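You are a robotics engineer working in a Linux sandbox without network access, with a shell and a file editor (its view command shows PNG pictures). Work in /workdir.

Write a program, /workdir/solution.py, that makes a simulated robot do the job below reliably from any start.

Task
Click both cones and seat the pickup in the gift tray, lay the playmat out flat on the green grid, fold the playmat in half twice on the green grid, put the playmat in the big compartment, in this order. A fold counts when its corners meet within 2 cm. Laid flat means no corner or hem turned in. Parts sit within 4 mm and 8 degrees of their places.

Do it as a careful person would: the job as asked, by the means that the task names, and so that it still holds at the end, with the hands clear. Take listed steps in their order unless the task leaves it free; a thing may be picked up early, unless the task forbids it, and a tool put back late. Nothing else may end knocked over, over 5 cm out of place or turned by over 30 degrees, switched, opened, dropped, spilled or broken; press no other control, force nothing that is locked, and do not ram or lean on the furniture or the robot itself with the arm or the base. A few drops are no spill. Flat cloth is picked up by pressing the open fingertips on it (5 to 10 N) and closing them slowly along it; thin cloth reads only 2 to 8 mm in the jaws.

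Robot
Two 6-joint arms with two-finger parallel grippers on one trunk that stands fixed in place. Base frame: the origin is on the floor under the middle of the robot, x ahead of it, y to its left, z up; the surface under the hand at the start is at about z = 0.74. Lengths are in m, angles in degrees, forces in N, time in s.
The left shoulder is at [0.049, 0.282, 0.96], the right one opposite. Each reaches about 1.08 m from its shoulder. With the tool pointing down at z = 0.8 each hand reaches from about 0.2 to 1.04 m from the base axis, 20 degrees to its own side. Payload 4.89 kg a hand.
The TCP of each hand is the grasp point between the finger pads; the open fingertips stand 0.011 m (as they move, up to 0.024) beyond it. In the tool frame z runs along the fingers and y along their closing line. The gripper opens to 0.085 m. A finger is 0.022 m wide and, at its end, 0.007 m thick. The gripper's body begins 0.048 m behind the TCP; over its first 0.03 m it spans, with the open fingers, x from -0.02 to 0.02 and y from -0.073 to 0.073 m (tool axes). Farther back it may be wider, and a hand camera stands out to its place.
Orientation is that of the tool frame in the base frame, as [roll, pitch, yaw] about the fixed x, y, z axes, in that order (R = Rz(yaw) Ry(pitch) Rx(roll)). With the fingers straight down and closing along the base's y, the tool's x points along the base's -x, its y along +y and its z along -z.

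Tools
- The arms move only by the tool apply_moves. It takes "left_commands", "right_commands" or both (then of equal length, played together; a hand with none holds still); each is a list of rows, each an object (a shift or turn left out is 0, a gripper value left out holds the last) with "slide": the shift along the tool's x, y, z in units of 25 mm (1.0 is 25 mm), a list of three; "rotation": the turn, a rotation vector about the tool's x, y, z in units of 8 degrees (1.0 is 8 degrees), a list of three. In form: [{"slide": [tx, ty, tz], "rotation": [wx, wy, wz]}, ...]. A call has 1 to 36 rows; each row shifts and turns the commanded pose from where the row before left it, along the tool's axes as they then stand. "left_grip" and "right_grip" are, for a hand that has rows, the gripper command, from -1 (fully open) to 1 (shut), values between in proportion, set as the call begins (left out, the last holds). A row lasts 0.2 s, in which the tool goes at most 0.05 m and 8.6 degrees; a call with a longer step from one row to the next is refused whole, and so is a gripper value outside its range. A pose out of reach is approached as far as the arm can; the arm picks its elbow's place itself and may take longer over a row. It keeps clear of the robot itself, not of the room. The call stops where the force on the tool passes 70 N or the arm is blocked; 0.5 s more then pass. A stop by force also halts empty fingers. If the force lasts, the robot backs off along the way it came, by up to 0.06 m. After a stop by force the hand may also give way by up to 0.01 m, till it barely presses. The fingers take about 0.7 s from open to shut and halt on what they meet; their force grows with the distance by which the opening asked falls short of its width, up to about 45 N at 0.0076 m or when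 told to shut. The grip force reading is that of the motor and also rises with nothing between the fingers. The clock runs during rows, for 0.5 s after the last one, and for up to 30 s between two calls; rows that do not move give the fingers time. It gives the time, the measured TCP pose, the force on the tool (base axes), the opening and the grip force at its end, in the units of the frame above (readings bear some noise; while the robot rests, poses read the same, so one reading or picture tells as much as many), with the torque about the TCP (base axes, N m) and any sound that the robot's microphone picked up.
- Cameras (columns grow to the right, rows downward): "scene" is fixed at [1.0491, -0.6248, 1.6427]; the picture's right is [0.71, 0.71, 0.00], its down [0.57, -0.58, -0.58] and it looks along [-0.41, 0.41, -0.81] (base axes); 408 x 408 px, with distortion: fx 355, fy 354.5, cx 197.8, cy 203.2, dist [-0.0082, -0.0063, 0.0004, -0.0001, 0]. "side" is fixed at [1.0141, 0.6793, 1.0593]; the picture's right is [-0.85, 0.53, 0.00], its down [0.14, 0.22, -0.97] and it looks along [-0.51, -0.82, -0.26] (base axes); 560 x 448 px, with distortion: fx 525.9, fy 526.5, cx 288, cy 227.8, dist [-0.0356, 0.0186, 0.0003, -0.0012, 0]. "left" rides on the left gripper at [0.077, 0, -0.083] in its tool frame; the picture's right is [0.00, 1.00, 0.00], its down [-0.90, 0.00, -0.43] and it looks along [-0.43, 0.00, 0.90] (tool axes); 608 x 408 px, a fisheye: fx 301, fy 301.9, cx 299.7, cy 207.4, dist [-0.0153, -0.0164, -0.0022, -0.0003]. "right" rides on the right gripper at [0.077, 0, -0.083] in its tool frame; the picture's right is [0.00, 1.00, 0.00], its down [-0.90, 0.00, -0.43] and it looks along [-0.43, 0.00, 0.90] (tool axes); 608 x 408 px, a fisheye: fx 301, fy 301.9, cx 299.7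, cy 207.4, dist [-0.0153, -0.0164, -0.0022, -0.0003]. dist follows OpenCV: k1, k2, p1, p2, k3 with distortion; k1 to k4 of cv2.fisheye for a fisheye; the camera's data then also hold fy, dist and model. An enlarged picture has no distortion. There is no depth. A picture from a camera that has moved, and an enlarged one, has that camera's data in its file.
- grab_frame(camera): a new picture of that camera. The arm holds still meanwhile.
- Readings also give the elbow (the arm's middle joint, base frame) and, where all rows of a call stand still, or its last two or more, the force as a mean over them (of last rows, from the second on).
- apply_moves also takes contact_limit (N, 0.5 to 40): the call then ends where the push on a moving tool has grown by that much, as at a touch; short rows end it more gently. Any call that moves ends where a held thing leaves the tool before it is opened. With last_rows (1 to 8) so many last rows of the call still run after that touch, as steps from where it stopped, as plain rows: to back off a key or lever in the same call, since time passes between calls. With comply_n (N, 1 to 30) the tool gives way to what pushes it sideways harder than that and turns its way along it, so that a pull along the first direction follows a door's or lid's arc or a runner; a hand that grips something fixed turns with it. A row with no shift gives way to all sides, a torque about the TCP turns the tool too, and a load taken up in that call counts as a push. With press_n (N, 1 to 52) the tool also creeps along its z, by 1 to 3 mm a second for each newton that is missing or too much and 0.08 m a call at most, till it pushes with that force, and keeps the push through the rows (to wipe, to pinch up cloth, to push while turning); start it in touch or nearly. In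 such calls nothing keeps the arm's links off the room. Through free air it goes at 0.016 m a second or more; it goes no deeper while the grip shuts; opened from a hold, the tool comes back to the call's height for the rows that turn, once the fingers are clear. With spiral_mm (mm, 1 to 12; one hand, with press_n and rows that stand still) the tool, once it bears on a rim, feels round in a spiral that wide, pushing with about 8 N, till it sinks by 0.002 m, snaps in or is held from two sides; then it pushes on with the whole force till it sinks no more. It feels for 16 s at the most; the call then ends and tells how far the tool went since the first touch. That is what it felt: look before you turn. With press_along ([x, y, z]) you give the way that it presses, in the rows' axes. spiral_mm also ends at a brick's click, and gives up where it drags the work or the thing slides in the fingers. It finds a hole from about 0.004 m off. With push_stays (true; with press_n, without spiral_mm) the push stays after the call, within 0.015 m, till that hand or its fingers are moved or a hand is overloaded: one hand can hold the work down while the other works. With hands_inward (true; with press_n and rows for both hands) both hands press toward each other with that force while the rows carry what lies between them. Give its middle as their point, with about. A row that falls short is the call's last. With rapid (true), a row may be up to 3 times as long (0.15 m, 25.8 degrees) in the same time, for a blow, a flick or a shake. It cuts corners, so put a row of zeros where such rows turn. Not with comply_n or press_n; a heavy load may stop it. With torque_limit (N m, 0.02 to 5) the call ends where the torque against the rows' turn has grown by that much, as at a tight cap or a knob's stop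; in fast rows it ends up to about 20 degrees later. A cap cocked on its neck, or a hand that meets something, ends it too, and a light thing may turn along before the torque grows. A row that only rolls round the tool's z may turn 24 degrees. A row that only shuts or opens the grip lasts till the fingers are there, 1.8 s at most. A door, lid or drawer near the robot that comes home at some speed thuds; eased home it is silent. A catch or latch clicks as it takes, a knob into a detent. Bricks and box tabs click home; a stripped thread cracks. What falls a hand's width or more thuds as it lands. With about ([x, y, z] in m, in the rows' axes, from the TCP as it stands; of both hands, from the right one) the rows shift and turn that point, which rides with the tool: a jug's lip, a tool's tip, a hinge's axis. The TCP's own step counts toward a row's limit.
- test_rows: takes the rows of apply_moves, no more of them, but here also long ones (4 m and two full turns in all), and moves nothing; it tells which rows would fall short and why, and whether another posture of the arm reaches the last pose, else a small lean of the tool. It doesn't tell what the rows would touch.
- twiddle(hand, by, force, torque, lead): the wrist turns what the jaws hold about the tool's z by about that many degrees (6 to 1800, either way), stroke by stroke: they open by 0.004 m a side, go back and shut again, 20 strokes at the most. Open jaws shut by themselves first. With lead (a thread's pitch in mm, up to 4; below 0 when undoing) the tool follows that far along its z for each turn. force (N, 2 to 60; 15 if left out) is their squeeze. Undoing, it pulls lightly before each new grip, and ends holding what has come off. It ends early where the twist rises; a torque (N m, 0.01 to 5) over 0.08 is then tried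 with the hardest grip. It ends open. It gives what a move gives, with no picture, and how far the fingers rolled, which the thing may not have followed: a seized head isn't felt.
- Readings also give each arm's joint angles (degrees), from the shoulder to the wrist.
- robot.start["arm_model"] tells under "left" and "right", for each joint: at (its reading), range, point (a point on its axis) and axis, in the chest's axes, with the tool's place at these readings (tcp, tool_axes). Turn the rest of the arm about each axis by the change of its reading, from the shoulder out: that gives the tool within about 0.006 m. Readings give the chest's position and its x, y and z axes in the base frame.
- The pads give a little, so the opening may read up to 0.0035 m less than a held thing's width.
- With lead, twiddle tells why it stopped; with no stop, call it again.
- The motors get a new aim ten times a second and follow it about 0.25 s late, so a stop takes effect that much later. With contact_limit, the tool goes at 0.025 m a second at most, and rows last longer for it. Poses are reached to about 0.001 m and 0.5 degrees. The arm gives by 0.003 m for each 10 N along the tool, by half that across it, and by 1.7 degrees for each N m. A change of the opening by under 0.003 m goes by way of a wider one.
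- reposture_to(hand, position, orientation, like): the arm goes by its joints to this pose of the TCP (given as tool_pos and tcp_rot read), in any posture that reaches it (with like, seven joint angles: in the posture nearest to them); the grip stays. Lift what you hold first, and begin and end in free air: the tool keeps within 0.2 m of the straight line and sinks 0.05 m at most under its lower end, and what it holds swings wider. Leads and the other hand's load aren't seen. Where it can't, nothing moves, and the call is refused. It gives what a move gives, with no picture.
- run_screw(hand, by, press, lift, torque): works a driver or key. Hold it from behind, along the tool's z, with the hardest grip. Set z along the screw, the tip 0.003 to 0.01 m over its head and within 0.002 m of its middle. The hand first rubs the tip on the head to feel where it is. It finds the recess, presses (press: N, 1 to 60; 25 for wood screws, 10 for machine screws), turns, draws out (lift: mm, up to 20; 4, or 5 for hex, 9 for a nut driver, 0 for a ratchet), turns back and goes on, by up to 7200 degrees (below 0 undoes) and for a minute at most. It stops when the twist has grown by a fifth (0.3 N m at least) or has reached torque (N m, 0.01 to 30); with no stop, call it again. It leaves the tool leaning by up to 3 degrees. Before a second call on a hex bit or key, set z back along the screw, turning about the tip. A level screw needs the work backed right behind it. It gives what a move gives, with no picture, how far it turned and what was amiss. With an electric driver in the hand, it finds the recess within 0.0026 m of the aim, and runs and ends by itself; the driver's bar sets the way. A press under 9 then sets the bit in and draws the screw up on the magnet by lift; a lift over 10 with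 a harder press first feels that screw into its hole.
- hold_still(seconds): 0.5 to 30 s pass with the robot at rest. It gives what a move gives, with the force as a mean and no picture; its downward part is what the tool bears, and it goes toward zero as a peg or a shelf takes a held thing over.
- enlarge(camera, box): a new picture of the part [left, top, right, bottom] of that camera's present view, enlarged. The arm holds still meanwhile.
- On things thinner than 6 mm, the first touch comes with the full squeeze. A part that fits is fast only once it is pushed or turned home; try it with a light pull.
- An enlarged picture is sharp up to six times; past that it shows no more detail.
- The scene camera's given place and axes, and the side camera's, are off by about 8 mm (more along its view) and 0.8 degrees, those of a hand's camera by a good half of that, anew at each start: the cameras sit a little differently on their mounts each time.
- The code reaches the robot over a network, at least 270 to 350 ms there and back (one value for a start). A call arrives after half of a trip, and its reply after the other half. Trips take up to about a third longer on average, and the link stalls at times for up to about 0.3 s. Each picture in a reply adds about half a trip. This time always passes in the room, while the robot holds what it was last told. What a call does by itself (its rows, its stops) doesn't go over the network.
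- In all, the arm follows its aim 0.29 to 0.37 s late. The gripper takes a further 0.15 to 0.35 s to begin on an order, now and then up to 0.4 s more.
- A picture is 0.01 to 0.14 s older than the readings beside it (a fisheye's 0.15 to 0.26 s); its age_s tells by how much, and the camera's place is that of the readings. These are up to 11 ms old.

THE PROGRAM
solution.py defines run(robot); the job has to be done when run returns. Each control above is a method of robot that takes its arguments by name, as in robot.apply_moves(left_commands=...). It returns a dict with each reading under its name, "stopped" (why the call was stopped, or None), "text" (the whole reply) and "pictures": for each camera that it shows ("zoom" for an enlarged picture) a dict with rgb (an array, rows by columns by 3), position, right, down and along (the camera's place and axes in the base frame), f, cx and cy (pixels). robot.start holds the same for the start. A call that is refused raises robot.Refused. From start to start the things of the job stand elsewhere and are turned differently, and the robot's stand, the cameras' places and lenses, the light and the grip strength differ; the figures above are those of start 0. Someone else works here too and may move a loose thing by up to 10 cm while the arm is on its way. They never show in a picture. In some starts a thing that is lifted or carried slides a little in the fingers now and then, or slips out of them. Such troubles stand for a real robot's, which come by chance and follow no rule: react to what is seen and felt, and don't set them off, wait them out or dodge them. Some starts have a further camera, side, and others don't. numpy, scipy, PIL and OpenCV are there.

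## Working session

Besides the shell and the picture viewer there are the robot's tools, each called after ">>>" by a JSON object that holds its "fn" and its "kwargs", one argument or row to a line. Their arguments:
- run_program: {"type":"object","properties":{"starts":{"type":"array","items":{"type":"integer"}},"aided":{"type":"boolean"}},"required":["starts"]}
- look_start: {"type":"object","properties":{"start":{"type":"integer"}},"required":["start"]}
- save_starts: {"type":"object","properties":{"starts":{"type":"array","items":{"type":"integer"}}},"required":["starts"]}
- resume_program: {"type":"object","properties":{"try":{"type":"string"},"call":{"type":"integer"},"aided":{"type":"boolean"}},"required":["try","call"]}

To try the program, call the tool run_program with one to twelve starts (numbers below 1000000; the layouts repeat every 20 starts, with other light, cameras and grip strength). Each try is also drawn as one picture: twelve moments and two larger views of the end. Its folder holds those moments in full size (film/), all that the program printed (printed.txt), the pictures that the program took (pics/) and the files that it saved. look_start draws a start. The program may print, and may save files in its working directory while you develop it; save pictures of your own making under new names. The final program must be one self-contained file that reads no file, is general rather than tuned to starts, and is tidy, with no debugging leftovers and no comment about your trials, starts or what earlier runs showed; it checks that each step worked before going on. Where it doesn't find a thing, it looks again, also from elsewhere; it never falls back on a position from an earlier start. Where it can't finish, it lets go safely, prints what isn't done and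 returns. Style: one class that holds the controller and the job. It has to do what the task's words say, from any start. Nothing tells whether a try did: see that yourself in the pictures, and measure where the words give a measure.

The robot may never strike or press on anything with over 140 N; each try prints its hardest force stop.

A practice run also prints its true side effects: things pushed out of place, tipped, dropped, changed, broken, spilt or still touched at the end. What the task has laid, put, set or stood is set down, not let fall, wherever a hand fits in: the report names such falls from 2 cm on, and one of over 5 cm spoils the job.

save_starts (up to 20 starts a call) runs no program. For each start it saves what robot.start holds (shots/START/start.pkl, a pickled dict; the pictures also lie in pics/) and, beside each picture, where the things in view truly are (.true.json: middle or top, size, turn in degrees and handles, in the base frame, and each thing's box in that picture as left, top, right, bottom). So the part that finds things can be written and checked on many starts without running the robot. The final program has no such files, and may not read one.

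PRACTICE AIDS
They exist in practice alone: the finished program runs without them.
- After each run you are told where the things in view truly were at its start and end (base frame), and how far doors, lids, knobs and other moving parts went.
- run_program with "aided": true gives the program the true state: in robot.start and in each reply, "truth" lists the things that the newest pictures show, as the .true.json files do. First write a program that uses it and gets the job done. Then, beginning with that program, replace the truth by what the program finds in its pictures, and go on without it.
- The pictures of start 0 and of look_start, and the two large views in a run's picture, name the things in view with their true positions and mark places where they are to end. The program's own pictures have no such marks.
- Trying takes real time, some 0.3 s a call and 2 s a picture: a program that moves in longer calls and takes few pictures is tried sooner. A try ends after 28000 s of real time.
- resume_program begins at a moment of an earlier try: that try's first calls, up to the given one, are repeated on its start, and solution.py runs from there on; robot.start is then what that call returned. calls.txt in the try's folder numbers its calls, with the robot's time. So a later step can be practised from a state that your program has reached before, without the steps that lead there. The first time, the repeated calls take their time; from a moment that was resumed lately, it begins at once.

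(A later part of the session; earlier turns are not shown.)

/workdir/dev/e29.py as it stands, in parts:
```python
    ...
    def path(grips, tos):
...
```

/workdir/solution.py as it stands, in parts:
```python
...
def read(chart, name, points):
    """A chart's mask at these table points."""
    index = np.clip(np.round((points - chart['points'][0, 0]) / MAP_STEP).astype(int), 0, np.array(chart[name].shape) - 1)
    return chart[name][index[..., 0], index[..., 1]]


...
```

View /workdir/view/v1.png

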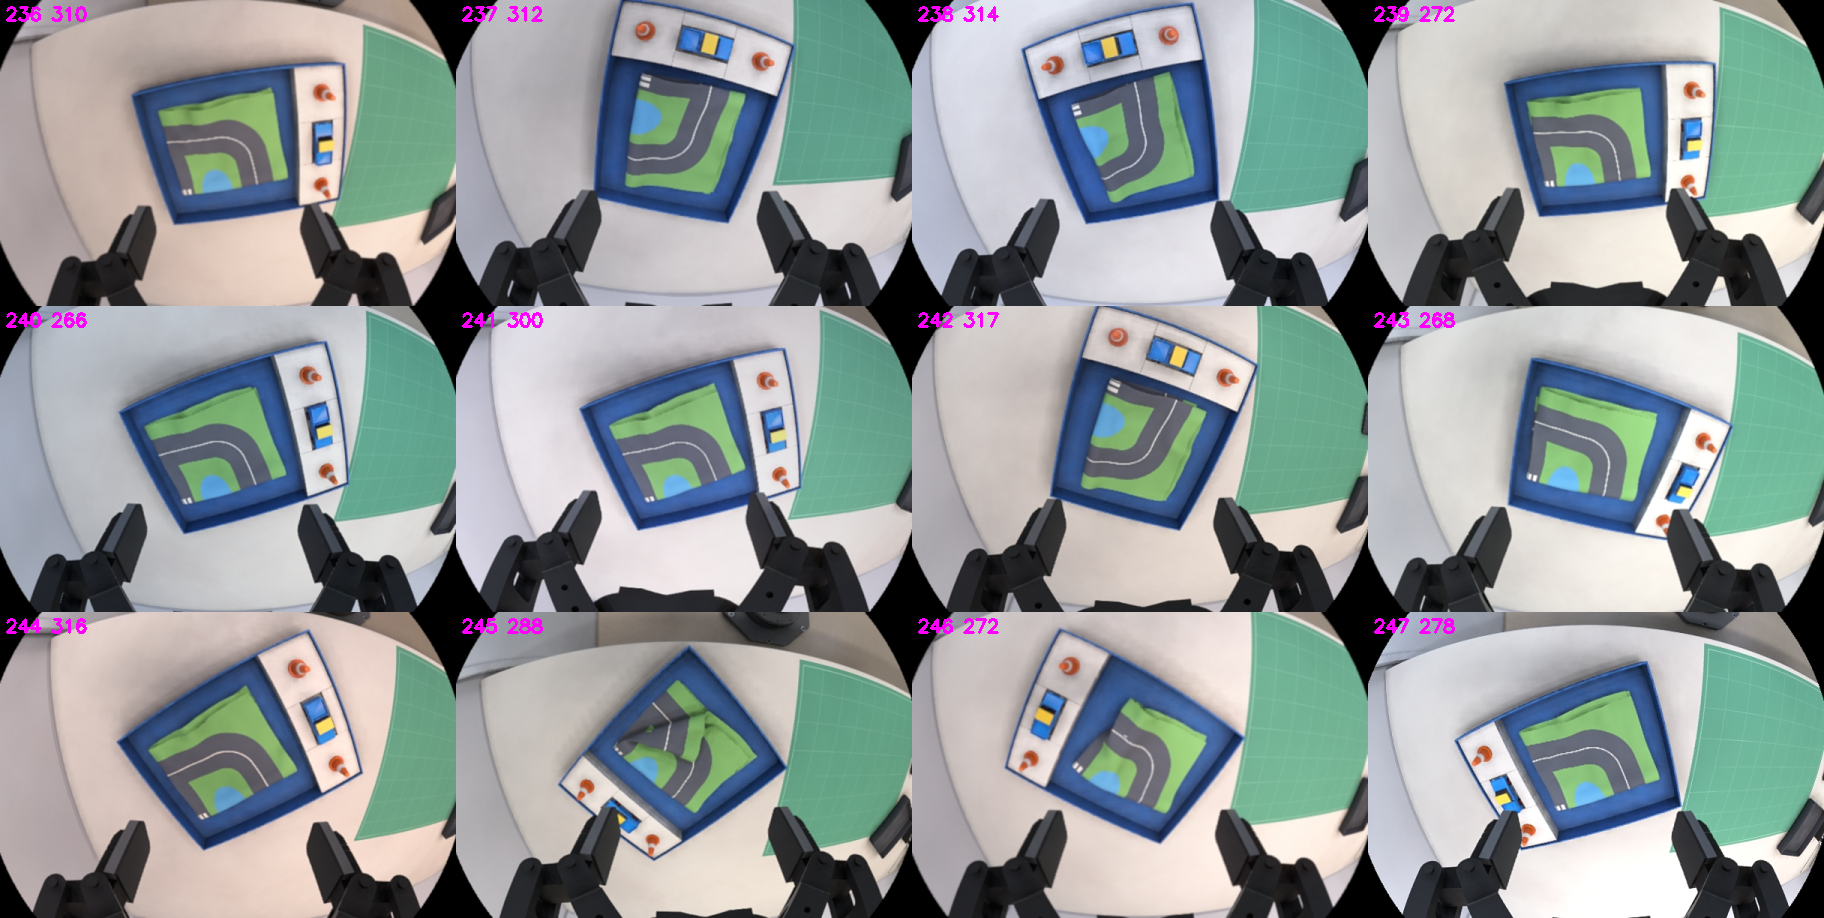

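```bash
cd /workdir && python3 - <<'EOF'
import cv2, glob, numpy as np
out=[]
for s in (245,246):
    fs=sorted(glob.glob(f'runs/063_start{s}/pics/*_right.png'))[-2:]
    print(fs)
    for f in fs:
        im=cv2.imread(f)[20:340,130:470]
        out.append(cv2.resize(im,None,fx=2,fy=2,interpolation=cv2.INTER_CUBIC))
cv2.imwrite('view/v1.png',np.vstack([np.hstack(out[:2]),np.hstack(out[2:])]))
EOF
for p in 236:80 237:70 241:19 242:40 242:74 246:60 246:128; do s=${p%:*}; c=${p#*:}; echo "$s: $(sed -n "$((c-4)),$((c+12))p" runs/063_start$s/calls.txt | awk '{printf "%s:%s ", $1, substr($4,1,4)}')"; done
```

```text
['runs/063_start245/pics/285_right.png', 'runs/063_start245/pics/288_right.png']
['runs/063_start246/pics/269_right.png', 'runs/063_start246/pics/272_right.png']
236: 76:appl 77:appl 78:enla 79:appl 80:hold 81:appl 82:grab 83:grab 84:appl 85:appl 86:enla 87:appl 88:appl 89:appl 90:appl 91:enla 92:appl 
237: 66:appl 67:appl 68:enla 69:appl 70:hold 71:appl 72:grab 73:grab 74:appl 75:appl 76:enla 77:appl 78:appl 79:appl 80:appl 81:appl 82:appl 
241: 15:appl 16:appl 17:enla 18:appl 19:hold 20:appl 21:grab 22:grab 23:appl 24:appl 25:enla 26:appl 27:appl 28:appl 29:appl 30:enla 31:appl 
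242: 36:appl 37:appl 38:enla 39:appl 40:hold 41:appl 42:grab 43:grab 44:appl 45:appl 46:enla 47:appl 48:appl 49:appl 50:appl 51:enla 52:appl 
242: 70:appl 71:appl 72:enla 73:appl 74:hold 75:appl 76:grab 77:grab 78:appl 79:appl 80:enla 81:appl 82:enla 83:appl 84:appl 85:appl 86:appl 
246: 56:appl 57:appl 58:enla 59:appl 60:hold 61:appl 62:grab 63:grab 64:appl 65:appl 66:enla 67:appl 68:enla 69:appl 70:appl 71:appl 72:appl 
246: 124:appl 125:appl 126:appl 127:appl 128:hold 129:appl 130:appl 131:appl 132:appl 133:appl 134:appl 135:appl 136:appl 137:appl 138:appl 139:appl 140:grab 
```

View /workdir/view/v1.png

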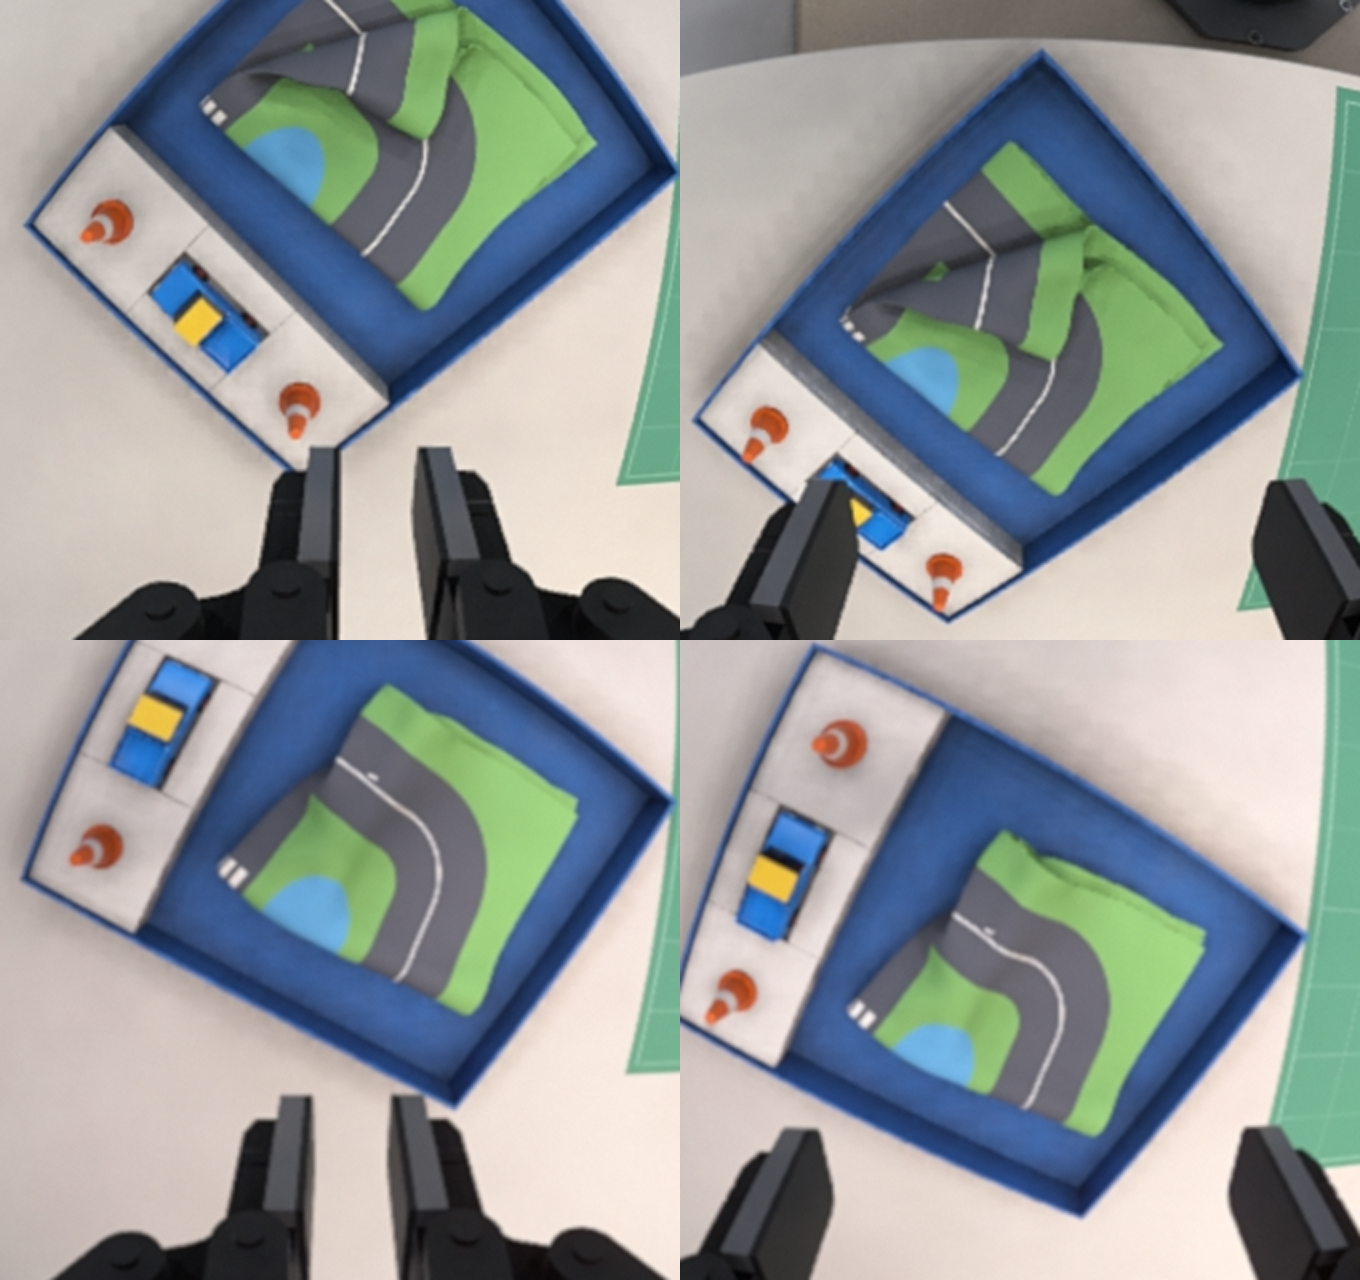

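View /workdir/runs/063_start245/film.png

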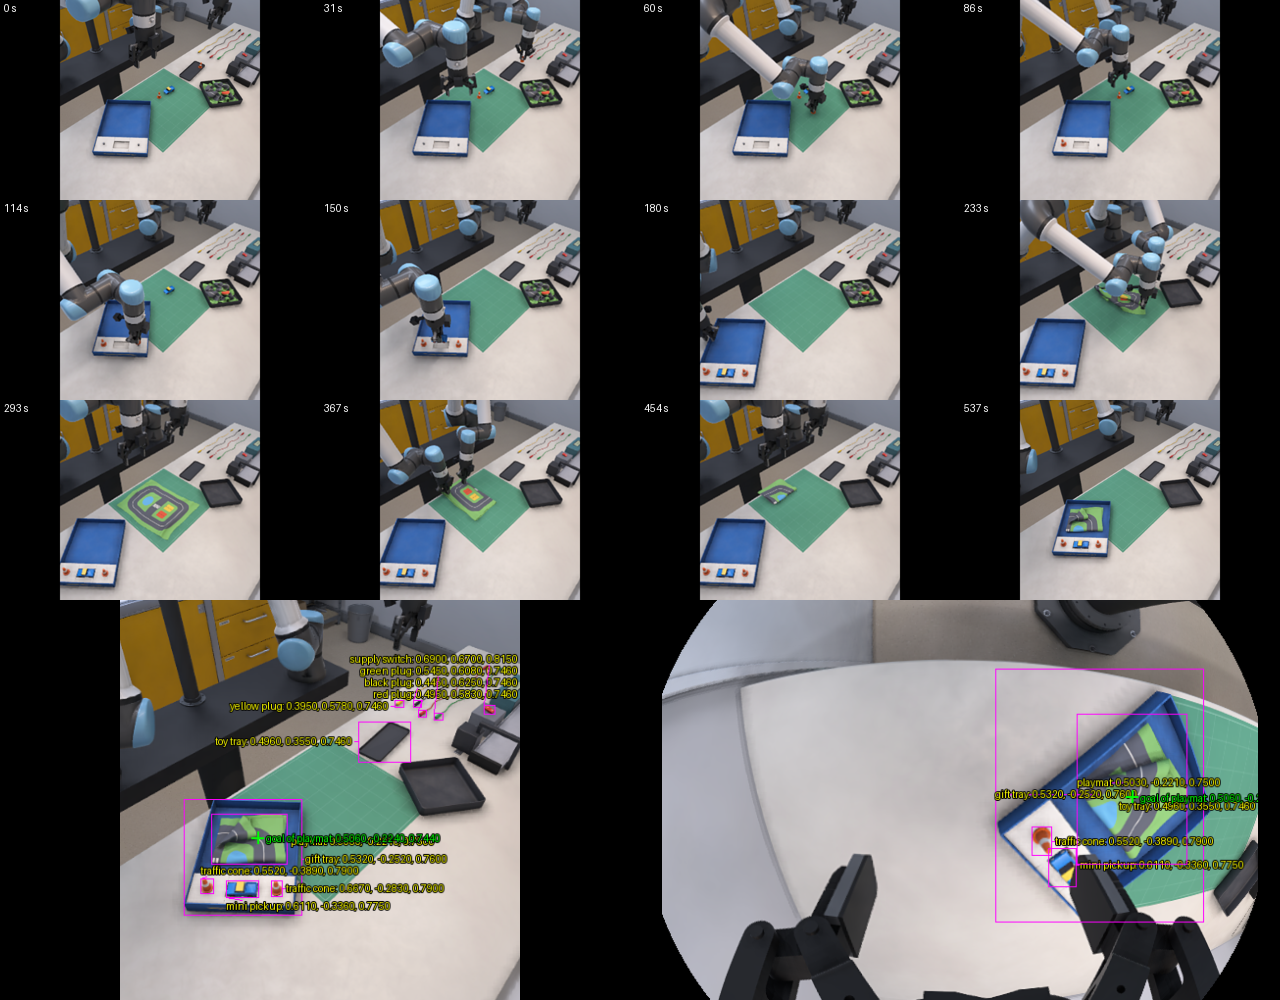

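```bash
cd /workdir && python3 - <<'EOF'
import cv2, glob, numpy as np, os
cols=[]
for s,c in ((236,80),(237,70),(241,19),(242,40),(242,74),(246,60)):
    calls=[l.split() for l in open(f'runs/063_start{s}/calls.txt')]
    shots=[int(l[0]) for l in calls if len(l)>3 and l[0].isdigit() and l[3] in('enlarge','grab_frame')]
    files=[f for f in sorted(glob.glob(f'runs/063_start{s}/pics/*.png')) if not os.path.basename(f).startswith('000')]
    assert len(files)==len(shots),(len(files),len(shots))
    before=max(k for k,n in enumerate(shots) if n<c)
    after=next(k for k,n in enumerate(shots) if n>c and 'zoom' in files[k])
    cols.append(np.vstack([cv2.putText(cv2.resize(cv2.imread(files[k]),(280,280)),f'{s} call {shots[k]}',(4,16),0,0.5,(255,0,255),1) for k in (before,after)]))
cv2.imwrite('view/v1.png',np.hstack(cols))
EOF
cmp solution.py runs/063_start247/solution.py && echo "solution.py is the program that was tried"; grep -nE "open\(|import os|pickle|self\.(log|say|note|mark|peek)\(" solution.py | grep -v "lies_open"
```

```text
solution.py is the program that was tried
```

View /workdir/view/v1.png

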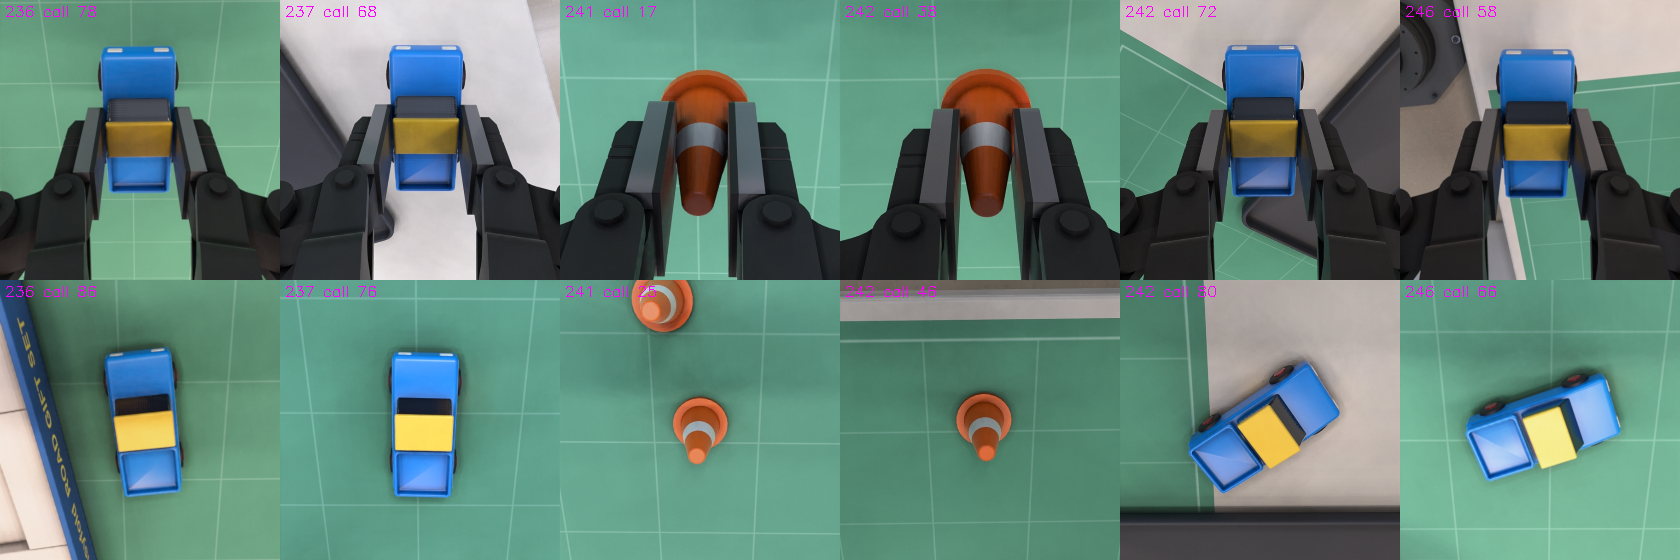

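```bash
cd /workdir && cmp solution.py dev/solution_063.txt && echo identical && python3 -c "import ast;t=ast.parse(open('solution.py').read());print([type(n).__name__+':'+n.name for n in t.body if isinstance(n,(ast.ClassDef,ast.FunctionDef))])" && wc -l solution.py && grep -nE "open\(|pickle|truth|imwrite|imread|np\.load|np\.save" solution.py | head
```

```text
identical
['FunctionDef:ring', 'FunctionDef:block', 'FunctionDef:toppled', 'FunctionDef:heading', 'FunctionDef:bearing', 'FunctionDef:turned', 'FunctionDef:wrap', 'FunctionDef:norm', 'FunctionDef:cross', 'FunctionDef:rectangle', 'FunctionDef:outside', 'FunctionDef:spin', 'FunctionDef:pose', 'FunctionDef:attitude', 'FunctionDef:pose_of', 'FunctionDef:leaning', 'FunctionDef:slanted', 'FunctionDef:tip_length', 'FunctionDef:gripper_blocks', 'FunctionDef:gripper_balls', 'FunctionDef:project', 'FunctionDef:on_plane', 'FunctionDef:at_height', 'FunctionDef:lattice', 'FunctionDef:sample', 'FunctionDef:colour', 'FunctionDef:disc', 'FunctionDef:grown', 'FunctionDef:shrunk', 'FunctionDef:cleaned', 'FunctionDef:patches', 'FunctionDef:outline', 'FunctionDef:read', 'FunctionDef:rim_of', 'FunctionDef:silhouette', 'FunctionDef:fit_outline', 'FunctionDef:yaw_of', 'FunctionDef:require', 'ClassDef:GiftSetPacker', 'FunctionDef:run']
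2069 solution.py
1310:    def lies_open(self, chart):
1728:                if self.lies_open(chart) and (self.lays >= 4 or not self.lies_askew(chart)):
```

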